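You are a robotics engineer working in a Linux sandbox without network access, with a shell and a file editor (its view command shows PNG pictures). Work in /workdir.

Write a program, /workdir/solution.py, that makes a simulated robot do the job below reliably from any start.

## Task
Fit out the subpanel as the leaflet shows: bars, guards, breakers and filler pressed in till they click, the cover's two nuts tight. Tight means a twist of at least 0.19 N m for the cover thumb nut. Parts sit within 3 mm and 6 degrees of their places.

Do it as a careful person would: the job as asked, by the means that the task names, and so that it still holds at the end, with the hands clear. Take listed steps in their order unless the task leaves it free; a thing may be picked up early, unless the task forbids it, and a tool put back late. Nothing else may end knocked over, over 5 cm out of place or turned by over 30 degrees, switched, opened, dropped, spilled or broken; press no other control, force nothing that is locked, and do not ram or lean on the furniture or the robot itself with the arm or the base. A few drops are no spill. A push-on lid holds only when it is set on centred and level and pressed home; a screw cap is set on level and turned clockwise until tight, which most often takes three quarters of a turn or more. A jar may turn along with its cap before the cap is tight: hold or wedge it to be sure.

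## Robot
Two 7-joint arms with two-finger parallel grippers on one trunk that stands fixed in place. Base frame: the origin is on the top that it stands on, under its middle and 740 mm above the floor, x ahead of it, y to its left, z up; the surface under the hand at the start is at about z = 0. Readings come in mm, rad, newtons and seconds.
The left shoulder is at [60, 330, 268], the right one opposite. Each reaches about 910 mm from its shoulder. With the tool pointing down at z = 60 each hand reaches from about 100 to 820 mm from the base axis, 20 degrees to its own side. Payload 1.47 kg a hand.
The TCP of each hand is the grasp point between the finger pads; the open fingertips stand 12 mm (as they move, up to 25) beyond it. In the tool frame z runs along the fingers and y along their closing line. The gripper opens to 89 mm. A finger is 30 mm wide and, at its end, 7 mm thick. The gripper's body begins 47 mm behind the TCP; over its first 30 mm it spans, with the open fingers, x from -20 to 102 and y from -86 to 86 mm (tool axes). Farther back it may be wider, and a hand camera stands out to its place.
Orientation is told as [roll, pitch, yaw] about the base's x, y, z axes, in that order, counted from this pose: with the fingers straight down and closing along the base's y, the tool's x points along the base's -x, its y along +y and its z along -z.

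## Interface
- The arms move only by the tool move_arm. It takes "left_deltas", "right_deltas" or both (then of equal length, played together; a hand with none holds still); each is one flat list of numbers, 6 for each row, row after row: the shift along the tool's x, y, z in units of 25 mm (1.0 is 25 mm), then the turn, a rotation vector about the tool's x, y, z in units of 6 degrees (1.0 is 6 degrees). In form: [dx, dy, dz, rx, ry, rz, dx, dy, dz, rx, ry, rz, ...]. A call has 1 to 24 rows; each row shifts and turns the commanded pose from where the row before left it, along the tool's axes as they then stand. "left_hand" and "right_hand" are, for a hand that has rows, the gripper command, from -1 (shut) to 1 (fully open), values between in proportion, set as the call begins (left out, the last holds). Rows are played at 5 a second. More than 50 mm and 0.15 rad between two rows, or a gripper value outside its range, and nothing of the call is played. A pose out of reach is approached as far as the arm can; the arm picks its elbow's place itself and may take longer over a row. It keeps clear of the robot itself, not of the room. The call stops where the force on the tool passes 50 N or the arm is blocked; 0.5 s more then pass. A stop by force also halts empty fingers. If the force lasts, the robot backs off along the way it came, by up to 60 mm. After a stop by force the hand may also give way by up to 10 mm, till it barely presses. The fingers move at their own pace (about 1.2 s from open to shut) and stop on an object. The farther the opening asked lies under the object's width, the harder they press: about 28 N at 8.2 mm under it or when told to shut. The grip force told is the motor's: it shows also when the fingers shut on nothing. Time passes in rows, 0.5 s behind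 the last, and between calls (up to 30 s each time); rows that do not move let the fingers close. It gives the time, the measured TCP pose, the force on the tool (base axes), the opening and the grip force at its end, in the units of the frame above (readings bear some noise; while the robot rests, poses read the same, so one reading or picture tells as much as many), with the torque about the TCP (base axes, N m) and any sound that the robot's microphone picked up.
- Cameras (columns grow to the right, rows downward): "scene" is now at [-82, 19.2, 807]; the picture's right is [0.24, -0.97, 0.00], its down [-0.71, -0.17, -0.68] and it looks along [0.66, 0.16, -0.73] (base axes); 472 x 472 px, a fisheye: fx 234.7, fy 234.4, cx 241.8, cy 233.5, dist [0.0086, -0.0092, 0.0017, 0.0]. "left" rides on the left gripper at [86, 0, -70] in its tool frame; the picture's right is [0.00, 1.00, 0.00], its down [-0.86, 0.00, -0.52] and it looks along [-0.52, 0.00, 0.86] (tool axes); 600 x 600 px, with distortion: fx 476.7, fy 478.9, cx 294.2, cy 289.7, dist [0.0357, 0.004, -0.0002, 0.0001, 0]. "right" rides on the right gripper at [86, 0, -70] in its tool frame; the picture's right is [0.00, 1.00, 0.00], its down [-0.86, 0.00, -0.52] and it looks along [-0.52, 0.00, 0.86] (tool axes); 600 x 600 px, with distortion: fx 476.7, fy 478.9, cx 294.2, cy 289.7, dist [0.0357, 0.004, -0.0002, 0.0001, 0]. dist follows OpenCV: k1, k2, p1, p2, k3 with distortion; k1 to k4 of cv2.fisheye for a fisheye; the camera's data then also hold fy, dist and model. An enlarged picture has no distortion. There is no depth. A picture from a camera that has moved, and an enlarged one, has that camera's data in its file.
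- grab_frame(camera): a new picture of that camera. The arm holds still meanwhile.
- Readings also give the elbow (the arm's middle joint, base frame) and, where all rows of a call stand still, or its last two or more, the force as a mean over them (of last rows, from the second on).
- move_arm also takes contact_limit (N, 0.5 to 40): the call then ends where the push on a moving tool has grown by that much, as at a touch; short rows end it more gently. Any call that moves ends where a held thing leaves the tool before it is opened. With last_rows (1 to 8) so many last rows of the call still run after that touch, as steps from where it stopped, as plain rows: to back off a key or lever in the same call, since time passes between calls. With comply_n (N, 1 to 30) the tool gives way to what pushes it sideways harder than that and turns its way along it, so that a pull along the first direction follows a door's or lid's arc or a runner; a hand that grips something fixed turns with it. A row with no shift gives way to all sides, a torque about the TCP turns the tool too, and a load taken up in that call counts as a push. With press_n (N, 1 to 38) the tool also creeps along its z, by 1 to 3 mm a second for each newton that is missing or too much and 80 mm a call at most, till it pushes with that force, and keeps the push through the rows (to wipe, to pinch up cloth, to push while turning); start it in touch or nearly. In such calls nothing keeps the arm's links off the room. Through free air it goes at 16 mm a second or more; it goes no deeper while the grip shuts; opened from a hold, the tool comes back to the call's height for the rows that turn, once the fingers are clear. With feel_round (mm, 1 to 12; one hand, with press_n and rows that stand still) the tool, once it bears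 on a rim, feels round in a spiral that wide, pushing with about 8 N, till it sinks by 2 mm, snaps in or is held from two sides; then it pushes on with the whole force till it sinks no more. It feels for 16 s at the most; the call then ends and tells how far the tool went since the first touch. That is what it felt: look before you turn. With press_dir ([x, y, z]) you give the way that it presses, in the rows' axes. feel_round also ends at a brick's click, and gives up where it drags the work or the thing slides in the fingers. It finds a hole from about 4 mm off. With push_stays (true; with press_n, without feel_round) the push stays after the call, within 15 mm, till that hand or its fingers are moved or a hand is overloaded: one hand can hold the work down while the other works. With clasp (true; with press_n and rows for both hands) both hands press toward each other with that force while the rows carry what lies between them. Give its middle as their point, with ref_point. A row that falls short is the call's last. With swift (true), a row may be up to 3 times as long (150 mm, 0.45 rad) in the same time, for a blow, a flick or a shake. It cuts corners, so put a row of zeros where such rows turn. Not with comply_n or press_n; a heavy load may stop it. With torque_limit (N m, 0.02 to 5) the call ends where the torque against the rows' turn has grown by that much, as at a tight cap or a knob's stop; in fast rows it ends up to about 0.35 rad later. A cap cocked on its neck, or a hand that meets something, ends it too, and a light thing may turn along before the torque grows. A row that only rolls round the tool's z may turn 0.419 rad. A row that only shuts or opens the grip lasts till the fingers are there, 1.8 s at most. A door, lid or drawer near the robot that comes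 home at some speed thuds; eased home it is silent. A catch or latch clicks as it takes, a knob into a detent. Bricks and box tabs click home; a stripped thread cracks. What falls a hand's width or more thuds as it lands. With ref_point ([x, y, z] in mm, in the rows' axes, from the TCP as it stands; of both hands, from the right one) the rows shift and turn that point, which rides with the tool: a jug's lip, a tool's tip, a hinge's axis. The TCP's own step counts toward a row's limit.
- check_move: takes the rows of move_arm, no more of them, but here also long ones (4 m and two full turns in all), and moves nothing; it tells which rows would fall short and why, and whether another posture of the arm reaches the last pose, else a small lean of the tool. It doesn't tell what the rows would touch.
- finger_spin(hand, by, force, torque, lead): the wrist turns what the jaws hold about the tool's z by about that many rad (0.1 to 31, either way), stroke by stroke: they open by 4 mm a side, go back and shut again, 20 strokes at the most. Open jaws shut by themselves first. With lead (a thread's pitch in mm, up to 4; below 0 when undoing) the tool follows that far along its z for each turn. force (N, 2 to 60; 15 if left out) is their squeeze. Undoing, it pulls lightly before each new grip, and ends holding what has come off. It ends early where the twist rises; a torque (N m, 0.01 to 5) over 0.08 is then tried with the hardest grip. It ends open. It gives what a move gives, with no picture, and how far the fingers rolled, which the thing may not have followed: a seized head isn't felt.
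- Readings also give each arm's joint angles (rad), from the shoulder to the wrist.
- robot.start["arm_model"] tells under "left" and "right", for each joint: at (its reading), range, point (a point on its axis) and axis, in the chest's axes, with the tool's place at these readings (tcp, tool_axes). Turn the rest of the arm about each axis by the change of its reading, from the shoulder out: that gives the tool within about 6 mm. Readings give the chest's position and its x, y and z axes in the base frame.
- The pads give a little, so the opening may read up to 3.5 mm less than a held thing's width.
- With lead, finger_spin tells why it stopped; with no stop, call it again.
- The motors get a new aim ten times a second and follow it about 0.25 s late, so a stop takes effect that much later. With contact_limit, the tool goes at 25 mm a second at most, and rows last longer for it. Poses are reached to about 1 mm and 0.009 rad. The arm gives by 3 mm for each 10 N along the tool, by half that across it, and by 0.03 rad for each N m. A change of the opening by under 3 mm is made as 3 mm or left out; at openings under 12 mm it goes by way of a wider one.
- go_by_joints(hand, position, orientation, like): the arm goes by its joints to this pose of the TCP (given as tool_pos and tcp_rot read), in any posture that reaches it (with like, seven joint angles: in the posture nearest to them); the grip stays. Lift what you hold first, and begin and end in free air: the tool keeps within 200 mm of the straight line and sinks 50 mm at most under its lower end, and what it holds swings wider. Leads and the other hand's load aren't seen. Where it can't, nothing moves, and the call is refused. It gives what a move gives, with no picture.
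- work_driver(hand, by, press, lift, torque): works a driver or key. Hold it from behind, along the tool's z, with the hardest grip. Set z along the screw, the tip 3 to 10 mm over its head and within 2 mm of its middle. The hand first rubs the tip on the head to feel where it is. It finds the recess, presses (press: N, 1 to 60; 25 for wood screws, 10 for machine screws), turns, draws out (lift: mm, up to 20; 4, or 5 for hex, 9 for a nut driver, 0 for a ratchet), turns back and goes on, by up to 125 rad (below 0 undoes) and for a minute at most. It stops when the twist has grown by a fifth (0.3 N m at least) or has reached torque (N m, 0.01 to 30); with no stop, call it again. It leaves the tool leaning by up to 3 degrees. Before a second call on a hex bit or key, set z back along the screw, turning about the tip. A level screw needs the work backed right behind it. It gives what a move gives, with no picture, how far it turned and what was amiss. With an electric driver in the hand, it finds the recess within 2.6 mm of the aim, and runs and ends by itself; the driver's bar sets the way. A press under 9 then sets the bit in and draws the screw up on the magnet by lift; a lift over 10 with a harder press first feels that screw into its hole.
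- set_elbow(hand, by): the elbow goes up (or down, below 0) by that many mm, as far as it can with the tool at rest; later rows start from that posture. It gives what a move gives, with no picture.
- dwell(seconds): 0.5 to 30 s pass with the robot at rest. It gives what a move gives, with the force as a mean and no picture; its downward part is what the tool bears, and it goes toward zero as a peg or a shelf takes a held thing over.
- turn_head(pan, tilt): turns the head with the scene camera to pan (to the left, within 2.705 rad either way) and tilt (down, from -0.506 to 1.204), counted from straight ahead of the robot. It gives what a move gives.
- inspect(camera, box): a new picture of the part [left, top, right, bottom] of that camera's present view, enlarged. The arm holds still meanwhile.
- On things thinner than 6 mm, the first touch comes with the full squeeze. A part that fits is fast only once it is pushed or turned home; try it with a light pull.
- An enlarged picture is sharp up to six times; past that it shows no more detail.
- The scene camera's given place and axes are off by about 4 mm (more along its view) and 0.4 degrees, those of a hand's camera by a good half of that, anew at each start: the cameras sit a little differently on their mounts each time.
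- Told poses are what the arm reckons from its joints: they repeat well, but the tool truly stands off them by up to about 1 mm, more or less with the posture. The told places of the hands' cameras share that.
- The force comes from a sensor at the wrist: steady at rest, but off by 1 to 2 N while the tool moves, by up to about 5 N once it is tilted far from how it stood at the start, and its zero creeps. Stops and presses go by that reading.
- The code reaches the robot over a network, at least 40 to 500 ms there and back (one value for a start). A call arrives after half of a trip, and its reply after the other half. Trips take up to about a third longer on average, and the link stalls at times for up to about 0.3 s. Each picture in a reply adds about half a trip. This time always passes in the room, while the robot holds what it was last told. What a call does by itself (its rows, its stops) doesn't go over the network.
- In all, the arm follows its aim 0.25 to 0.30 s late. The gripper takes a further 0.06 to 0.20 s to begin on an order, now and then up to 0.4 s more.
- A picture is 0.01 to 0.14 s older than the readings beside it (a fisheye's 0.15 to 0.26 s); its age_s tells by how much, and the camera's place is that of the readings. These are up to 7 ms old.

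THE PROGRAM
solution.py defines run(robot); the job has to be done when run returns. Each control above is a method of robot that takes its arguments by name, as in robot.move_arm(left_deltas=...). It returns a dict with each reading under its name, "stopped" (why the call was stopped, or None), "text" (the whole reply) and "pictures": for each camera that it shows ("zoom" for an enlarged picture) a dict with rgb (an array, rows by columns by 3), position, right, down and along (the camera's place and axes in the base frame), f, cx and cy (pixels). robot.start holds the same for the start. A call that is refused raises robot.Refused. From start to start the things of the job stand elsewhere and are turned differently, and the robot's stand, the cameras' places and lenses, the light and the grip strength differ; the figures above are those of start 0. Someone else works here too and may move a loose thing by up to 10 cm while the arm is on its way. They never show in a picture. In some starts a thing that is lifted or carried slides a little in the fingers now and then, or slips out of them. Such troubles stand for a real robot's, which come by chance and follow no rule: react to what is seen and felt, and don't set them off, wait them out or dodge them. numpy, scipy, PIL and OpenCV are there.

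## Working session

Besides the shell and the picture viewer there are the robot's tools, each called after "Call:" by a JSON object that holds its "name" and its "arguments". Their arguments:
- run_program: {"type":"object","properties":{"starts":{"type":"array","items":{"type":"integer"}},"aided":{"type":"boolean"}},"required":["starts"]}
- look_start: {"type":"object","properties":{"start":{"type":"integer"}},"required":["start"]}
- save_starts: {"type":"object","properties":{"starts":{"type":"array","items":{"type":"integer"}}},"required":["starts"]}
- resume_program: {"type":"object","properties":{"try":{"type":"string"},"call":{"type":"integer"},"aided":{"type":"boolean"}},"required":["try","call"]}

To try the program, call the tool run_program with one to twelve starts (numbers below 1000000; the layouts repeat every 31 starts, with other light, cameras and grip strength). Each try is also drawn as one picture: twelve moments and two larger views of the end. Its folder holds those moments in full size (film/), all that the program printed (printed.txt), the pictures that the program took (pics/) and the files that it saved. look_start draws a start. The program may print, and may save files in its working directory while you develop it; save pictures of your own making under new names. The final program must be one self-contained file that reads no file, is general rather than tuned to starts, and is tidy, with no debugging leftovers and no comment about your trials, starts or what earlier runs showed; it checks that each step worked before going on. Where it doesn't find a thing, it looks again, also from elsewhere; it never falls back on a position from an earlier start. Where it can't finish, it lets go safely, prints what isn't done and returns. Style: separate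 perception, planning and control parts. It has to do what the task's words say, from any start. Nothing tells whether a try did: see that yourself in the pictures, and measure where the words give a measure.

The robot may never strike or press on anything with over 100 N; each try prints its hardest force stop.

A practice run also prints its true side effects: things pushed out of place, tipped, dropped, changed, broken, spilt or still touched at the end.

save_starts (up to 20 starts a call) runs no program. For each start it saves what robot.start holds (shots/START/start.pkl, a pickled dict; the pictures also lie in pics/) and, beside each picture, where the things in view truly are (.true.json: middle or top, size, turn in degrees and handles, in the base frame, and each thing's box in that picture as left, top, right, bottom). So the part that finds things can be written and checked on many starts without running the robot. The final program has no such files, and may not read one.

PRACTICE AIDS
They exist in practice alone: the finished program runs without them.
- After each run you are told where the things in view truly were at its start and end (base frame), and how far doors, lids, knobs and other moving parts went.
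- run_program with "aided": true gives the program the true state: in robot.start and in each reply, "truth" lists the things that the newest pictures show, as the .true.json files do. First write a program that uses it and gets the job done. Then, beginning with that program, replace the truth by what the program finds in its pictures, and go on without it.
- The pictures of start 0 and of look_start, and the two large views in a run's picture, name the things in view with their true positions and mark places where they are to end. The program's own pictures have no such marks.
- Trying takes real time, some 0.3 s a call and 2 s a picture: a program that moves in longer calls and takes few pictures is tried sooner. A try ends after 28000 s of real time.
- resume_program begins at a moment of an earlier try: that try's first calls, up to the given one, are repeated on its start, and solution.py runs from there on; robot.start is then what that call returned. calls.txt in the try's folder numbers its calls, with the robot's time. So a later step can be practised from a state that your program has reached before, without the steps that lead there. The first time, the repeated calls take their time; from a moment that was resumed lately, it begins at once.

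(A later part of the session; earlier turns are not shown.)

```bash
cd /workdir; cat src/j_job.py
```

```text
# =============================================================================
# The job: fetch each part, turn it upright where need be, and fit it
# =============================================================================


class Job:
    def __init__(self, robot):
        feet = [Thing(COLUMN, shift(*model["point"][0][:2]), False) for model in map(robot.start["arm_model"].get, ("left", "right"))]
        self.world = World(feet + [Thing(MAST, shift(), False)])
        self.planner = Planner(robot.start, self.world)
        self.body = Body(robot, self.planner)
        self.scout = Scout(self.body)
        self.todo = leaflet_steps()
        self.finishes = 0  # how often the present step's part was pressed or turned again where it sat

    def wanted(self):
        return Counter(step.kind for step in self.todo)

    def stock(self):
        """How many of the parts still wanted are known."""
        return Counter(thing.kind for thing in self.world.things if thing.loose) & self.wanted()

    def prepare(self):
        self.scout.survey()
        self.scout.calibrate(self.planner.handy_sides()[0])
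        self.scout.explore(lambda: self.stock() == self.wanted())

    def work(self):
        while self.todo:
            self.do(self.todo[0])
            self.todo.pop(0)

    def leave(self):
        """Takes the hands clear, and tells what isn't done."""
        for arm in self.body.arms.values():
            try:
                self.body.park(arm)
            except Setback as setback:
                print(f"The {arm.side} arm stays where it is: {setback}")
        for step in self.todo:
            print(f"Not done: {step.name}")

    def do(self, step):
        """Works at one step till its part is fast."""
        doubt, setbacks, stock, fitted = None, 0, self.stock(), len(self.world.fitted)
        self.planner.refused.clear()
        self.finishes = 0
        for _ in range(30):
            try:
                spot, doubt = doubt, None
                if spot is not None:
                    self.recover(spot, stock)
                stock = self.stock()
                if setbacks == 4:  # the right part may yet lie elsewhere
                    self.scout.explore(lambda: False)
                self.advance(step)
            except Setback as setback:
                print(f"{step.name}: {setback}")
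                doubt, setbacks = setback.where, setbacks + (4 if isinstance(setback, Lost) else 1)
            if len(self.world.fitted) > fitted:
                return
            if setbacks > 11:
                break
        raise Setback(f"giving up on the {step.name}")

    def recover(self, spot, stock):
        """Looks anew where something went amiss, and for each part of the former stock that is missing then."""
        self.scout.review(spot)
        for thing in [thing for thing in self.world.things if thing.loose and thing.troubles == 2]:
            thing.troubles += 1
            self.scout.rummage(thing.kind, thing.middle, thing)
        for kind in stock - self.stock():
            with contextlib.suppress(Lost):
                self.scout.search(kind, stock[kind], spot)

    def advance(self, step):
        """Makes one move with the step's part."""
        self.scout.search(step.kind)
        handler = self.finisher(step)
        if handler:
            return handler.finish()
        thing, move = self.choose(step)
        self.scout.calibrate(move.side)
        handler = Handler(self.scout, thing, move)
        try:
            if handler.pick():
                handler.fit(step) if move.final else handler.set_down(move.goal)
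        except Setback as setback:
            thing.troubles += 1
            if isinstance(setback, Obstacle):
                self.planner.refused.append((move.side, (move.goal if self.body.load else thing.pose) @ move.grip.tool))
            where = handler.arm.tool[:3, 3]
            if self.body.load and not handler.put_back():
                raise Setback("the part slipped out of the fingers", where) from setback
            raise
        finally:
            if self.body.load:
                handler.put_back()

    def finisher(self, step):
        """A handler for the step's part if it sits loose on its seat already, or None."""
        seat = raised(self.world.box.pose @ step.seat, 3 if step.kind is NUT else 1)
        seated = [thing for thing in self.world.of_kind(step.kind) if step.kind.gap(thing.pose, seat) < 5.5]
        move = self.planner.finishing_move(step) if seated and self.finishes < 2 else None
        if not move:
            return None
        self.finishes += 1
        return Handler(self.scout, seated[0], move)

    def choose(self, step):
        """The best planned move whose poses the robot can take, and the part that it moves."""
        def bother(thing):
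            return thing.troubles // 2, thing.on_mat, step.kind.rest_of(thing.pose) > 0, norm(thing.middle - self.world.box.middle)
        things = sorted(self.world.of_kind(step.kind), key=bother)
        for thing, move in self.planner.choices(things, step):
            arm = self.body.use(move.side)
            beyond = [T @ move.grip.tool for T in (thing.pose, aloft(move.goal, move.grip)) if not arm.can_take(T @ move.grip.tool)]
            if not beyond:
                return thing, move
            self.planner.refused += [(move.side, tool) for tool in beyond]
        self.planner.refused.clear()
        things[0].troubles += 1
        raise Setback("there is no way to take the part", things[0].middle)


def run(robot):
    job = Job(robot)
    try:
        job.prepare()
        job.work()
    except Exception as trouble:
        print(f"Stopped: {trouble}")
    job.leave()
```

```bash
cd /workdir; cat src/i_handling.py
```

```text
# =============================================================================
# Handling: taking a part, setting it down, and fitting it
# =============================================================================


FORCES = (12, 22, 31, 39, 46)  # the steps by which a push grows till a part clicks
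TIGHT = 0.26  # the twist for a nut, in N m: well over the 0.19 asked


class Handler:
    """Carries out one planned move of one thing."""

    def __init__(self, scout, thing, move):
        self.scout, self.body, self.world = scout, scout.body, scout.world
        self.thing, self.kind, self.move = thing, thing.kind, move
        self.arm = self.body.use(move.side)

    def pick(self):
        """Takes the thing; or leaves it and says no, if it lies otherwise than the plan supposed."""
        arm, thing, grip, opening = self.arm, self.thing, self.move.grip, self.move.opening
        tips = apply(thing.pose @ grip.tool, gripper_points(opening)[0])
        height = thing.corners[:, 2].max() + 10 - tips[:, 2].min()
        self.body.travel(arm, backed_off(thing.pose @ grip.tool, height) if not thing.on_mat else thing.pose @ grip.tool, opening)
        arm.sink(backed_off(thing.pose @ grip.tool, height))
        seen = self.scout.confirm(arm, thing)
        if seen is None:
            return False
        above = backed_off(seen @ grip.tool, height)
        arm.line(above)
        arm.sink(seen @ grip.tool)
        arm.grip(max(0, grip.width - 12))
        if not self.holds():
            arm.grip(opening)
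            arm.line(above)
            self.body.planner.refused.append((arm.side, seen @ grip.tool))
            raise Setback("the fingers didn't shut on the part", thing.middle)
        self.world.things.remove(thing)
        self.body.load = Thing(self.kind, inverse(grip.tool))
        return True

    def holds(self):
        return -4.5 < self.arm.width - self.move.grip.width < 2.5

    def hover(self, goal):
        """Brings the load just over all that is near its goal, and sees how it sits in the fingers.

        Gives the picture, the height, and how far the load has slid: infinite if it can't be made out.
        """
        arm, load = self.arm, self.body.load
        tool = goal @ inverse(load.pose)
        height = max(12, 6 - Relief(self.world).over(apply(tool, swept(load)), 6).min())
        if norm(arm.aim[:2, 3] - tool[:2, 3]) > 15 or norm(rotvec(inverse(arm.aim) @ tool)) > 0.4:
            self.body.travel(arm, tool)
        arm.sink(raised(tool, height))
        if not self.holds():
            raise Setback("the part has left the fingers", arm.tool[:3, 3])
        view = self.scout.view(arm)
        for reach in (6, 15):
            held, match = fit_in_hand(view, self.kind, load.pose, reach)
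            if match.support > 0.4:
                slide, load.pose = self.kind.gap(held, load.pose), held
                return view, height, slide
        return view, height, math.inf

    def let_go(self, opening, T):
        self.thing, self.body.load = Thing(self.kind, T), None
        self.world.things.append(self.thing)
        self.arm.grip(opening)

    def set_down(self, goal):
        arm = self.arm
        seen = self.hover(aloft(goal, self.move.grip))[2] < math.inf
        grip = Grip(inverse(self.body.load.pose), self.move.grip.width)
        tool = aloft(goal, grip) @ grip.tool
        if seen:
            arm.sink(raised(tool, 6))
        arm.touch(raised(tool, -3), 1.5, 3)
        self.let_go(self.move.opening, goal)
        arm.rise(15, step=5)

    def put_back(self):
        """After a setback: gets the hand empty, with its load on the mat. Tells whether it was still held."""
        arm, planner, grip = self.arm, self.body.planner, self.move.grip
        goal = self.thing.pose if self.thing.on_mat else None
        for _ in range(5):
            arm.grip(max(0, grip.width - 12))
            if not self.holds():
                self.body.load = None
                return False
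            if goal is not None:
                with contextlib.suppress(Setback):
                    self.set_down(goal)
                if not self.body.load:
                    return True
                planner.refused.append((arm.side, goal @ grip.tool))
            rest = self.kind.grounded(self.move.goal)
            goal = next(planner.places(arm.side, self.kind, rest, grip, self.move.opening, arm.tool[:3, 3], Relief(self.world)), None)
        with contextlib.suppress(Setback):
            arm.touch(raised(arm.aim, -arm.aim[2, 3]), 5, 4)
        self.let_go(self.move.opening, arm.tool @ self.body.load.pose)
        return True

    def fit(self, step):
        """Sets the load on its seat and makes it fast there."""
        arm, kind = self.arm, self.kind
        aside = pose(1.5 * step.aside * self.world.box.pose[:3, 0])
        for miss in ((0, 0), (0, 0), (1.2, 0), (-1.2, 0), (0, 1.2), (0, -1.2)):
            seat, height = self.line_up()
            tool, short = shift(*miss) @ seat @ inverse(self.body.load.pose), self.shortfall()
            arm.settle(aside @ raised(tool, height))
            arm.clicked = False
            arm.touch(raised(tool, short or -3), 3, 10 if kind in BREAKERS + [FILLER, GUARD] else 4)
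            if arm.tool[2, 3] - tool[2, 3] < short + (10 if kind is NUT else 4.5):
                self.make_fast(seat, short)
            if not self.body.load:
                break
            arm.rise(tool[2, 3] + height - arm.aim[2, 3], step=8)
        self.check_home()

    def finish(self):
        """Makes fast a part that already sits on its seat."""
        arm, world, goal = self.arm, self.world, self.move.goal
        if self.kind is COVER:
            return self.note(True)
        self.body.travel(arm, raised(goal @ self.move.grip.tool, 40), self.move.opening)
        arm.sink(raised(goal @ self.move.grip.tool, 40))
        seat = fit_box(self.scout.view(arm), [world.box] + world.fitted, goal[:3, 3])[0] @ goal
        if self.kind is NUT:
            arm.sink(raised(seat @ self.move.grip.tool, 6))
            self.screw_down(seat)
        else:
            self.press_on_top(seat)
        self.check_home()

    def check_home(self):
        if self.thing.loose:
            raise Setback("the part doesn't go home", self.move.goal[:3, 3])

    def line_up(self):
        """Brings the load over its seat. Gives the seat's pose as this arm sees it, and the height."""
        world, goal = self.world, self.move.goal
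        view, height, slide = self.hover(goal)
        if slide > 6:
            view, height, slide = self.hover(goal)
        if slide == math.inf:
            raise Setback("the part can't be made out between the fingers")
        return fit_box(view, [world.box] + world.fitted, goal[:3, 3])[0] @ goal, height

    def shortfall(self):
        """How far over its seat a breaker has to be let go, where the fingers have no room beside its neighbours."""
        points = apply(self.move.goal @ inverse(self.body.load.pose), gripper_points(self.move.grip.width)[0])
        points = points + np.arange(4, 40)[:, None, None] * Z
        clash = [thing.kind.shape.holds(apply(inverse(thing.pose), points), 0.5).any(1) for thing in self.world.fitted if thing.kind in BREAKERS]
        return 6 + np.nonzero(clash)[1].max() if self.kind in BREAKERS and np.any(clash) else 0

    def make_fast(self, seat, short):
        """Presses or screws the load home. A part that doesn't click is kept in the fingers where they can press it."""
        arm, kind = self.arm, self.kind
        if kind is NUT:
            self.let_go(self.move.grip.width + 8, self.move.goal)
            self.screw_down(seat)
        elif kind is COVER:
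            self.release()
            self.note(self.scout.off_seat(arm, kind, seat) < 6)
        elif short or kind in BARS or kind is GUARD:  # bars and guards would slide in the fingers under the whole push
            if not short:
                arm.press(FORCES[:1])
            self.release(short)
            if self.thing.loose:
                self.press_on_top(seat)
        else:
            arm.press(FORCES)
            if arm.clicked:
                self.release()

    def note(self, home):
        if home and self.thing.loose:
            self.thing.loose, self.thing.pose = False, self.move.goal
            self.world.fitted.append(self.thing)

    def release(self, short=0):
        self.let_go(self.move.grip.width + 6, self.move.goal)
        self.note(self.arm.clicked)
        self.arm.rise(22 + short, step=8)

    def press_on_top(self, seat):
        arm, corners = self.arm, self.kind.shape.corners
        spot = corners[corners[:, 2] > self.kind.shape.high[2] - 0.1].mean(0)
        top = hanging(apply(seat, spot + fingertip(0) * Z), heading(arm.aim[:, 0]))
        arm.grip(0)
        arm.line(raised(top, max(6, arm.aim[2, 3] - top[2, 3])))
        arm.touch(raised(top, -3), 2, 4)
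        arm.press(FORCES)
        self.note(arm.clicked)
        arm.rise(15, step=8)

    def screw_down(self, seat):
        arm = self.arm
        arm.settle(hanging(apply(seat, (0, 0, 9.5 + fingertip(self.move.grip.width))), heading(arm.aim[:, 0])))
        rolled = 0.0
        for _ in range(6):
            rolled += arm.spin(31, force=15, torque=TIGHT, lead=1.0)
            if arm.stopped:
                break
        tight = "torque asked for" in arm.stopped
        arm.rise(22, step=8)
        self.note(tight and self.scout.off_seat(arm, NUT, seat) < (5 if rolled > 25 else 2.5))
```

```bash
cd /workdir; cat src/h_scout.py src/d_tumbled.py
```

```text
# =============================================================================
# Looking: where to point the cameras, and when
# =============================================================================


@functools.cache
def finger_shape(width):
    return Shape(fingers(width) + hand(width)[:2], piece=100.0)


class Lost(Setback):
    """A part is found nowhere."""


class Scout:
    def __init__(self, body):
        self.body, self.planner, self.world = body, body.planner, body.planner.world

    def view(self, arm, *box):
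        """A picture, with all that is known to hide things in it."""
        view, load = arm.picture(*box), self.body.load
        view.blockers = [(finger_shape(round(arm.width)), view.tool)] + [(t.kind.shape, t.pose) for t in self.world.things if not t.loose]
        if load:
            view.blockers.append((load.kind.shape, view.tool @ load.pose))
        return view

    def closer(self, arm, view, point, reach=80.0):
        """An enlarged picture of what lies within reach of a point."""
        half = np.clip(reach * view.f / apply(inverse(view.pose), point)[2], 50, 295)
        middle = np.clip(view.project(point), half + 2, 598 - half)
        return self.view(arm, (*(middle - half), *(middle + half)))

    def aim(self, point, distance, sides, choose=lambda tools: tools, **options):
        """Points a hand's camera at a spot, and gives that arm."""
        for side in sides:
            for tool in choose(self.planner.viewpoints(side, point, distance, self.body.arms[side].joints, **options))[:3]:
                try:
                    arm = self.body.use(side)
                    self.body.travel(arm, tool, WIDEST)
                    if arm.aim[2, 3] > tool[2, 3] + 1:
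                        arm.line(tool)
                    return arm
                except Setback:
                    continue
        raise Setback("no camera gets a view of the place")

    def sweep(self):
        """Finders for pictures from high over the whole table."""
        finders = []
        for side, headings in (("right", (35, -10)), ("left", (-75, -25, 25, 65, 105))):
            arm = self.body.use(side)
            for angle in np.multiply(headings, DEG):
                tool = hanging((0, 0, 0), angle, 0.5434)
                eye = apply(flat(*self.planner.arms[side].base, angle), (400, 0, 540))
                try:
                    self.body.travel(arm, pose(eye - (tool @ CAMERA)[:3, 3]) @ tool)
                    finders.append(self.world.read(self.view(arm)))
                except Setback:
                    continue
        return finders

    def survey(self):
        """Finds the box, the leaflet and the cover, and notes where else something stands."""
        for arm in self.body.arms.values():
            with contextlib.suppress(Setback):
                arm.rise(max(0, 420 - arm.aim[2, 3]))
        world, finders = self.world, self.sweep()
        world.box = world.find_large(BOX, finders)
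        if not world.box:
            raise Setback("the subpanel isn't in sight")
        leaflet = world.find_large(LEAFLET, finders, world.box.pose @ shift(y=300))
        for reach in (25, 5) if leaflet else ():  # in one picture alone, its print passes for its edge
            leaflet.pose = fit_on_table([finder.view for finder in finders], LEAFLET, leaflet.pose, reach)[0]
        world.find_large(COVER, finders)
        for finder in finders:
            world.update(finder)

    def around(self, point, distance, tilts, side):
        """Pictures of a place from as many different sides as there are tilts."""
        views = []

        def most_different(tools):
            return sorted(tools, key=lambda tool: -min((norm(rotvec(inverse(view.tool) @ tool)) for view in views), default=0))
        for tilt in tilts:
            with contextlib.suppress(Setback):
                views.append(self.view(self.aim(point, distance, [side], most_different, tilts=(tilt,))))
        if len(views) < 2:
            raise Setback("the place can't be seen from enough sides")
        return views

    def calibrate(self, side):
        """Measures how a hand's camera sits on its mount, by the box as seen from several sides."""
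        arm, world = self.body.arms[side], self.world
        if arm.calibrated or side not in self.planner.handy_sides():
            return
        views = self.around(apply(world.box.pose, (0, 0, 30)), 340, (0.0, 0.5, 0.2, 0.55), side)
        change, mount, match = calibrate(views, [world.box] + world.fitted)
        if match.support < 0.2:
            raise Setback("the box doesn't look as expected")
        if not any(other.calibrated for other in self.body.arms.values()):
            world.box.pose = change @ world.box.pose
        arm.mount, arm.calibrated = mount, True

    def sides_for(self, point, distance):
        """The arms whose cameras can look at a point; the first is made ready for it."""
        sides = [side for side in self.planner.nearest_sides(point) if self.planner.viewpoints(side, point, distance, np.zeros(7))]
        if not sides:
            raise Setback("no camera gets a view of the place")
        self.calibrate(sides[0])
        return sides

    def look(self, point, distance=330.0, doubted=()):
        """Brings what is known round a spot up to date, finding the doubted things anew; gives the arm and its picture."""
        arm = self.aim(point, distance, self.sides_for(point, distance))
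        view = self.view(arm)
        self.world.things[:] = [thing for thing in self.world.things if thing not in doubted]
        self.world.update(self.world.read(view), functools.partial(self.closer, arm, view))
        return arm, view

    def explore(self, enough):
        """Looks where parts may lie, till enough() is true."""
        visited = []
        while not enough() and len(visited) < 16:
            spot = self.world.unexplored(visited)
            if spot is None:
                break
            visited.append(spot)
            try:
                self.look(spot, 380)
            except Setback:
                continue
        return enough()

    def rummage(self, kind, point, doubted=None):
        """Looks from all sides for a part that may lie in any pose near a point; it may be one whose pose is doubted."""
        things, point, distance = self.world.things, np.append(point[:2], 35), 440 if kind is COVER else 300
        with contextlib.suppress(Setback):
            views = self.around(point, distance, (0.0, 0.5, 0.45, 0.55, 0.4), self.sides_for(point, distance)[0])
            merit, T = Rummage(views, self.world.mats, [thing for thing in things if thing is not doubted], kind, point).best()
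            if merit > 0.65 and doubted:
                doubted.pose = T
            elif merit > 0.65:
                things.append(Thing(kind, T))

    def search(self, kind, count=1, spot=None):
        """Looks till so many such parts are known: by the spot where one went, on the mat, in the box, then everywhere."""
        world, box = self.world, self.world.box.middle

        def enough():
            return len(world.of_kind(kind)) >= count

        def look_anew():
            world.forget(box, math.inf)
            for finder in self.sweep():
                world.update(finder)
            self.explore(enough)
        places = [box] + [cover.middle for cover in world.of_kind(COVER) if kind is not COVER]
        ways = [functools.partial(self.explore, enough)] + [functools.partial(self.rummage, kind, place) for place in places] + [look_anew]
        if spot is not None:
            ways.insert(0, functools.partial(self.rummage, kind, box + 0.4 * (spot - box) if norm((spot - box)[:2]) < 200 else spot))
        for way in ways:
            if not enough():
                way()
        if not enough():
            raise Lost(f"a {kind.name} isn't in sight")

    def review(self, point):
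        """A new look round a spot where something went amiss, and a close one at each part there."""
        world, point = self.world, np.append(point[:2], 10)
        world.things[:] = [thing for thing in world.things if not thing.loose or thing.on_mat or norm((thing.middle - point)[:2]) > 150]
        covers = [thing for thing in world.of_kind(COVER) if norm(thing.middle - point) < 120]
        world.forget(point, 140)
        arm, view = self.look(point, 480 if covers else 330, covers)
        for thing in [t for t in world.things if t.loose and t.kind in PARTS and norm(t.middle - point) < 70 and t.on_mat]:
            kind = thing.kind
            finder = world.enlarged(self.closer(arm, view, thing.middle, kind.radius + 20), thing)
            found = finder.identify(finder.view.project(thing.middle), PARTS, [(kind, kind.rest_of(thing.pose))])
            merit, seen = finder.rate(kind, thing.pose)
            if found and found[0] > merit + 0.02:
                merit, seen = found
            thing.kind, thing.pose = seen.kind, seen.pose
            if merit < 0.1:
                world.things.remove(thing)

    def confirm(self, arm, thing):
        """From just over a thing: its pose as this arm sees it, or None if it lies so differently that a new plan is due."""
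        kind, view = thing.kind, self.view(arm)
        if view.blocked(apply(thing.pose, kind.shape.middle)).mean() > 0.75:
            return thing.pose
        merit, seen = fit_lying(view, kind, thing.pose, 6)
        for reach, alias, margin in [(20, None, 0.05)] + [(3, alias, 0.015) for alias in kind.aliases] if thing.on_mat else ():
            other = fit_lying(view, kind, thing.pose if alias is None else seen @ alias, reach)
            if other[0] > merit + margin:
                merit, seen = other
        if merit < max(0.2, (0.42 if thing.on_mat else 0.3) - 0.07 * thing.troubles):
            raise Setback("the part has moved", thing.middle)
        moved, thing.pose = kind.gap(seen, thing.pose), raised(seen, thing.middle[2] - apply(seen, kind.middle)[2])
        if thing.on_mat:
            thing.kind = Finder(view, self.world.mats[arm.side]).best_sort(kind, seen, 6)
        return seen if moved < 12 and thing.kind is kind else None

    def off_seat(self, arm, kind, seat):
        """How far a thing that was let go stands off its seat."""
        spread = (0.4, 0.4, 3, 0.003, 0.003, 1e-4) if kind is NUT else (2, 2, 3, 3 / kind.radius, 3 / kind.radius, 2 / kind.radius)
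        change, match = fit_near([self.view(arm)], [Thing(kind, seat)], apply(seat, kind.middle), spread, 8)
        return kind.gap(change @ seat, seat) if match.support > 0.3 else math.inf

# =============================================================================
# Perception, part 3: a part that has tumbled into any pose, from several pictures
# =============================================================================

SLANTS = 12  # into how many directions the edges of a picture are sorted


def directions(count):
    """Unit vectors spread evenly over the sphere, from the top down."""
    z, angle = 1 - (2 * np.arange(count) + 1) / count, 2.39996 * np.arange(count)
    return np.column_stack([np.sqrt(1 - z ** 2) * np.cos(angle), np.sqrt(1 - z ** 2) * np.sin(angle), z])


def slant(runs):
    """The direction of lines in a picture, counted in slants."""
    return np.arctan2(runs[..., 1], runs[..., 0]) * (SLANTS / math.pi)


def lookalikes(kind):
    """The turns and slides after which a thing takes up about the same room, none among them."""
    size, found = kind.shape.high - kind.shape.low, []
    for R in Rotation.create_group("O").as_matrix():
        T = pose(kind.middle, R) @ pose(-kind.middle)
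        if np.allclose(np.abs(R) @ size, size, rtol=0.32) and all(kind.gap(T, other) > 2 for other in found):
            found.append(T)
    return [T for T in found if kind is not COVER or T[2, 2] > 0] + kind.slides


def pieces_in_view(view, kind, T):
    """The pixels of the middles of a thing's visible edge pieces, and from there to their ends."""
    index = kind.shape.visible(apply(inverse(T), view.pose[:3, 3]))
    points = apply(T, kind.shape.middle[index])
    at = view.project(points)
    keep = view.inside(at) & ~view.blocked(points, (kind.shape, T))
    return at[keep], (view.project(points + kind.shape.half[index] @ T[:3, :3].T) - at)[keep]


def new_edges(view, things):
    """For each slant: how far each pixel is from a sharp edge of about that slant that none of these things accounts for."""
    known = np.tile(np.uint8(view.outline(view.blockers[0][0].solids, view.tool, 5)), (SLANTS, 1, 1))
    for thing in things:
        for at, run in zip(*pieces_in_view(view, thing.kind, thing.pose)):
            for k in range(-2, 3):
                cv2.line(known[(round(slant(run)) + k) % SLANTS], *np.rint([at - run, at + run]).astype(int).tolist(), 1, 3)
    pixels, (u, v) = np.mgrid[:view.size[0], :view.size[1]].T, np.mgrid[-7:8, -7:8][::-1]
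    tone, slopes, crests = np.sqrt((view.rgb + np.float32(20)) / 255), [], []
    for angle in np.arange(SLANTS) * math.pi / SLANTS:
        across = np.array([-math.sin(angle), math.cos(angle)])
        depth = u * across[0] + v * across[1]
        kernel = depth * np.exp(-0.5 * (depth ** 2 + (u * across[1] - v * across[0]) ** 2 / 3 ** 2))
        slope = norm(cv2.filter2D(tone, -1, kernel / (kernel * depth).sum()))
        beside = [[view.sample(pixels + s * by * across, slope) for s in SIDES] for by in (1, 3)]
        slopes.append(slope)
        crests.append((slope >= np.max(beside[0], 0)) * (slope - np.min(beside[1], 0)))
    grain = cv2.medianBlur(np.uint8(np.minimum(1e4 * np.min(slopes, 0), 255)), 21) / 1e4
    edges = (np.array(crests) > 0.005 + 3.5 * grain) & (slopes > 0.8 * np.max(slopes, 0)) & (slopes > 0.4 * widen(np.max(slopes, 0), 2))
    maps = []
    for some in edges & (known == 0):
        _, labels, stats, _ = cv2.connectedComponentsWithStats(np.uint8(some))
        maps.append(cv2.distanceTransform(np.uint8(~some | (stats[labels, 2:4].max(2) < 6)), cv2.DIST_L2, 3))
    return np.array(maps)


class Rummage:
    """Tries all turns and places of a thing round a point, on the edges that are new in several pictures."""

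    def __init__(self, views, mats, things, kind, point):
        self.views, self.kind = views, kind
        self.things = [thing for thing in things if thing.kind not in (MAST, COLUMN)]
        self.known = np.vstack([apply(thing.pose, skin(thing.kind, 3)) for thing in self.things])
        self.finders = [Finder(view, mats[view.camera]) for view in views]
        self.maps = [new_edges(view, self.things) for view in views]
        self.cell = max(3.0, kind.radius / 13)
        self.rim = math.ceil(kind.radius / self.cell)  # the cells round the space in which the thing's middle may lie
        wide, high = round(140 / self.cell) + self.rim, round(120 / self.cell) + self.rim
        self.grid = np.mgrid[-self.rim:high + 1, -wide:wide + 1, -wide:wide + 1][::-1].transpose(1, 2, 3, 0) * self.cell + (*point[:2], 0)
        self.lines = directions(240)[:120]

    def _gather(self):
        """For each direction and each cell: how well the pictures bear out an edge there."""
        total = np.zeros((len(self.lines),) + self.grid.shape[:3], np.int16)
        coarse, size = self.grid[4::8, 4::8, 4::8], self.grid.shape[:3]
        spread = np.ix_(*[np.minimum(np.arange(n) // 8, m - 1) for n, m in zip(size, coarse.shape)])
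        for view, maps in zip(self.views, self.maps):
            near = np.exp(-0.5 * (maps / (0.8 * self.cell * view.f / view.pose[2, 3] * 1.2)) ** 2)
            near = np.int16(100 / len(self.views) * (near - near.mean(0))).reshape(SLANTS, -1)
            pixels = view.project(self.grid)
            index = np.rint(pixels).astype(np.int32) @ np.int32([1, view.size[0]]) * view.inside(pixels)
            near[:, 0] = 0
            for layer, line in zip(total, self.lines):
                slants = np.rint(slant(view.project(coarse + line) - view.project(coarse))).astype(np.int32) % SLANTS
                layer += near.take((slants * near.shape[1])[spread] + index)
        total = np.where(total > 0, total * total // 100, total // 4)
        taken = np.rint((np.vstack([self.known, self.known + 2 * Z]) - self.grid[0, 0, 0]) / self.cell).astype(int)[:, ::-1]
        total[(..., *taken[((taken >= 0) & (taken < size)).all(1)].T)] = -8
        total[:, :self.rim] = -30
        return total.reshape(len(total), -1)

    def guesses(self, most):
        """The poses whose edges, as seen from above, are borne out best."""
        kind, shape, size, evidence = self.kind, self.kind.shape, self.grid.shape[:3], self._gather()
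        strides = np.array([1, size[2], size[1] * size[2]])
        start = self.rim * strides.sum()
        inner = np.pad(np.zeros(np.subtract(size, 2 * self.rim), np.int16), self.rim, constant_values=-9999).ravel()[start:-start]
        step, found = min(20 * DEG, 2.8 * self.cell / kind.radius), []
        for up in directions(round(4 * math.pi / step ** 2)):
            if heading(up) % (2 * math.pi) > max(2 * math.pi / kind.repeat, 2 * step) or kind is COVER and up[2] < 0.8:
                continue
            index = shape.visible(1e4 * up)
            points, runs = shape.middle[index] - kind.middle, unit(shape.half[index])
            keys = np.column_stack([np.floor(points / (3 * self.cell) + 0.37), np.abs(runs).argmax(1)])
            some = np.unique(keys, axis=0, return_index=True)[1]
            some = some[np.abs(runs[some] @ up) < 0.9]
            tilt = turn(unit(np.cross(up, Z)), math.acos(up[2]))
            for yaw in np.arange(0, 2 * math.pi - step / 2, step):
                T = flat(0, 0, yaw) @ tilt
                lines = np.abs(apply(T, runs[some]) @ self.lines.T).argmax(1)
                score = inner.copy()
                for line, offset in zip(lines, start + np.rint(apply(T, points[some]) / self.cell).astype(int) @ strides):
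                    score += evidence[line, offset:offset + len(score)]
                best = score.argmax()
                found.append((score[best] / math.sqrt(len(some)), pose(self.grid.reshape(-1, 3)[start + best]) @ T @ pose(-kind.middle)))
        poses = []
        for _, T in sorted(found, key=first, reverse=True)[:40 * most]:
            if len(poses) < most and all(kind.gap(T, other) > 0.5 * kind.radius for other in poses):
                poses.append(T)
        return poses

    def unease(self, T):
        """How deep a thing in this pose would stick in others, or how far it would float from them."""
        kind, points = self.kind, apply(T, skin(self.kind, 3))
        near = self.known[norm(self.known - apply(T, kind.middle)) < kind.radius + 10]
        others = [thing for thing in self.things if norm(thing.middle - apply(T, kind.middle)) < kind.radius + thing.kind.radius]
        depths = [thing.kind.shape.depth(apply(inverse(thing.pose), points)).max() for thing in others]
        return abs(max(-points[:, 2].min(), kind.shape.depth(apply(inverse(T), near)).max(initial=-10), *depths))

    def rate(self, T, reach):
        """Fits the thing near this pose; gives (merit, pose)."""
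        kind = self.kind
        change, match = fit_near(self.views, [Thing(kind, T)], apply(T, kind.middle), np.repeat((0.6 * reach, 0.8 * reach / kind.radius), 3), reach)
        T, novel = change @ T, []
        for view, maps in zip(self.views, self.maps):
            at, run = pieces_in_view(view, kind, T)
            novel += list(maps[(np.rint(slant(run)).astype(int) % SLANTS, *np.rint(at).astype(int).T[::-1])] < 1.5)
        discord = np.median([finder.discord(kind, T) for finder in self.finders])
        screws = np.mean([telltale(view, kind, T) for view in self.views])
        fit = match.support * match.seen / (match.seen + 30) + sum(novel) / (len(novel) + 30)
        return fit - 0.02 * discord + 0.1 * screws - 0.15 * max(0, self.unease(T) - 1.5 - kind.radius / 100), T

    def best(self):
        """(merit, pose) for the likeliest way in which the thing lies."""
        rated = sorted((self.rate(T, 2 * self.cell) for T in self.guesses(16)), key=first, reverse=True)
        best = rated[0]
        for start in (rated[0], next((entry for entry in rated if self.kind.gap(entry[1], rated[0][1]) > self.kind.radius), None), None):
            T = (start or best)[1]
            best = max([best] + [self.rate(T @ alias, 4) for alias in lookalikes(self.kind)], key=first)
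        return best
```

```bash
cd /workdir; cat src/g_control.py
```

```text
# =============================================================================
# Control: the arms' moves, grips and pictures
# =============================================================================


GIVE, SKEW = 0.55, 0.35  # how far the arm gives, in mm for each newton, and what share of that it goes astray


class Setback(Exception):
    """Something went otherwise than planned; where is the spot that needs a new look, if any."""

    def __init__(self, reason, where=None):
        super().__init__(reason)
        self.where = where


class Obstacle(Setback):
    """The arm or the tool met something on its way."""


class Arm:
    def __init__(self, robot, side):
        self.robot, self.side = robot, side
        self.mount, self.calibrated = np.eye(4), False
        self.base = np.array(robot.start["arm_model"][side]["point"][0][:2])
        self.clicked, self.tare = False, np.zeros(3)
        self._note(robot.start)
        self.aim = self.tool  # the commanded pose, from which the rows of a move count

    def _note(self, reply):
        def reading(name):
            return reply[f"{self.side}_{name}"]
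        self.tool = tool_pose(reading("tool_pos"), reading("tcp_rot"))
        self.joints, self.width = np.array(reading("joint angles")), reading("width")
        self.force, self.torque = np.array(reading("ft_force")), np.array(reading("torque"))
        self.stopped, self.text = reply["stopped"] or "", reply["text"]
        self.clicked |= "snap" in str(reply.get("heard"))

    def _call(self, control, **arguments):
        try:
            reply = getattr(self.robot, control)(**arguments)
        except self.robot.Refused as refusal:
            self.stopped = ""
            raise Setback(f"the robot refused a move: {refusal}") from None
        self._note(reply)
        return reply

    def _play(self, rows, width=None, **options):
        if width is not None:
            options[f"{self.side}_hand"] = float(np.clip(2 * width / WIDEST - 1, -1, 1))
        options = {name: value for name, value in options.items() if value is not None}
        self._call("move_arm", **{f"{self.side}_deltas": np.ravel(rows).tolist()}, **options)

    def _rows(self, goal, step, swing=0.1):
        """Rows that lead straight to a pose."""
        change = inverse(self.aim) @ goal
        twist = rotvec(change)
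        count = max(1, math.ceil(max(norm(change[:3, 3]) / step, norm(twist) / swing)))
        return [[*Rotation.from_rotvec(-twist * k / count).apply(change[:3, 3] / count / 25), *(twist / count / (6 * DEG))]
                for k in range(count)]

    def _check_arrival(self, goal, push=0.0):
        miss = norm(self.tool[:3, 3] - goal[:3, 3]) - GIVE * push
        self.aim = goal if miss < 3 and not self.stopped else self.tool
        if self.stopped:
            raise (Setback if "left the tool" in self.stopped else Obstacle)(self.stopped, self.tool[:3, 3])
        if miss > 8:
            raise Obstacle(f"a move fell short by {miss:.0f} mm")

    def _verdict(self, goal):
        try:
            return self.robot.check_move(**{f"{self.side}_deltas": np.ravel(self._rows(goal, 100, 0.5)).tolist()})["text"]
        except self.robot.Refused:
            return ""

    def can_reach(self, goal):
        """Whether the robot would go straight to this pose."""
        return "every row is in reach" in self._verdict(goal)

    def can_take(self, goal):
        """Whether the robot has any posture for this pose."""
        return "no clear posture" not in self._verdict(goal)

    def line(self, goal, step=25.0, touch=None):
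        """Goes straight to a pose. With touch, it stops where it meets so many newtons, and tells whether it did."""
        rows, before = self._rows(goal, step), self.force
        for k in range(0, len(rows), 24):
            self._play(rows[k:k + 24], contact_limit=touch)
            if self.stopped:
                break
        if touch and "as much as was asked" in self.stopped:
            way = unit(goal[:3, 3] - self.aim[:3, 3])
            self.aim = pose(self.aim[:3, 3] + way * (way @ (self.tool[:3, 3] - self.aim[:3, 3])), goal[:3, :3])
            return True
        self._check_arrival(goal, norm(self.force - before) if touch else 0)
        return False

    def rise(self, by, **options):
        return self.line(raised(self.aim, by), **options)

    def sink(self, goal):
        """Sinks through what should be free air."""
        start = self.aim
        if self.line(goal, 5, 8):
            self.line(pose(30 * unit(start[:3, 3] - goal[:3, 3])) @ self.aim)
            raise Obstacle("something is in the way", goal[:3, 3])

    def swing(self, goal, joints):
        """Goes by the joints to a pose, in the posture nearest to these angles."""
        self._call("go_by_joints", hand=self.side, position=goal[:3, 3].tolist(), orientation=tool_angles(goal), like=joints.tolist())
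        self._check_arrival(goal)

    def grip(self, width):
        self._play([[0] * 6], width)

    def settle(self, goal):
        """Goes to a pose, and makes up for what the readings show it to be off sideways."""
        self.line(goal)
        for _ in range(2):
            miss = (goal - self.tool)[:2, 3]
            if norm(miss) > 0.3:
                self.line(shift(*miss) @ self.aim)

    def press(self, forces):
        """Leans on what the tool touches with each of these forces in turn, straight down, till it clicks."""
        outward = np.append(unit(self.tool[:2, 3] - self.base), 0)
        give = GIVE * (np.eye(3) + SKEW * (np.outer(outward, Z) + np.outer(Z, outward)))
        for force in forces:
            if not self.clicked:
                goal = pose(-give @ (force * Z - self.force + self.tare)) @ self.aim
                self._play(self._rows(goal, 3))
                self.aim = self.tool if self.stopped else goal
        relaxed = pose(self.tool[:3, 3], self.aim[:3, :3])
        self._play(self._rows(relaxed, 10))
        self.aim = self.tool if self.stopped else relaxed

    def touch(self, goal, step, force):
        """Goes slowly toward a pose till it meets something; tells whether it did."""
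        self.tare = self.force
        return self.line(goal, step, force)

    def spin(self, by, **options):
        """Turns what is between the fingers; tells how far."""
        reply = self._call("finger_spin", hand=self.side, by=by, **options)
        self.aim = self.tool
        return reply["fingers rolled"]

    def picture(self, box=(5, 5, 595, 595)):
        reply = self.robot.inspect(camera=self.side, box=[int(value) for value in box])
        self.clicked |= "snap" in str(reply.get("heard"))
        return View(reply["pictures"]["zoom"], self.side, self.mount)


class Body:
    """Both arms, moved one at a time along planned routes."""

    def __init__(self, robot, planner):
        self.planner, self.arms = planner, {side: Arm(robot, side) for side in planner.arms}
        self.load = None  # a thing in the working hand, with its pose in the tool's frame

    def parking(self, side):
        base = self.planner.arms[side].base
        return hanging((base[0], base[1] + math.copysign(500, base[1]), 380), math.copysign(math.pi / 2, base[1]))

    def park(self, arm):
        if norm(arm.tool[:3, 3] - self.parking(arm.side)[:3, 3]) > 30:
            self.planner.refused[:] = [entry for entry in self.planner.refused if entry[1][2, 3] < 370]
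            self.travel(arm, self.parking(arm.side))

    def use(self, side):
        """This arm, with the other out of its way."""
        for arm in self.arms.values():
            if arm.side != side:
                self.park(arm)
        return self.arms[side]

    def swing(self, arm, goal, joints, cuts=4):
        """Goes by the joints to a pose; where the robot finds no way there, in shorter stages."""
        try:
            arm.swing(goal, joints)
        except Setback as setback:
            if "no way" not in str(setback) or not cuts:
                raise
            via = halfway(arm.joints, joints)
            self.swing(arm, self.planner.arms[arm.side].forward(via)[0][0], via, cuts - 1)
            self.swing(arm, goal, joints, cuts - 1)

    def travel(self, arm, goal, width=None, may_rise=True):
        """Brings the tool to a free place straight over a pose that it can reach from there, with the fingers at this opening."""
        route = self.planner.route(arm.side, arm.aim, arm.joints, goal, width or arm.width, self.load, may_rise)
        if route and route.lift[2, 3] > arm.aim[2, 3] + 1:
            try:
                arm.line(route.lift)
            except Setback:
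                if arm.stopped:
                    raise
                return self.travel(arm, goal, width, False)
        try:
            if route is None:
                raise Setback("there is no route")
            if width and abs(width - arm.width) > 3:
                arm.grip(width)
            for waypoint in route.waypoints:
                self.swing(arm, *waypoint)
            if arm.aim[2, 3] > goal[2, 3] + 1 and not arm.can_reach(goal):
                raise Setback("a pose is out of reach")
        except Setback as setback:
            if setback.where is None:
                self.planner.refused.append((arm.side, goal))
            raise
```

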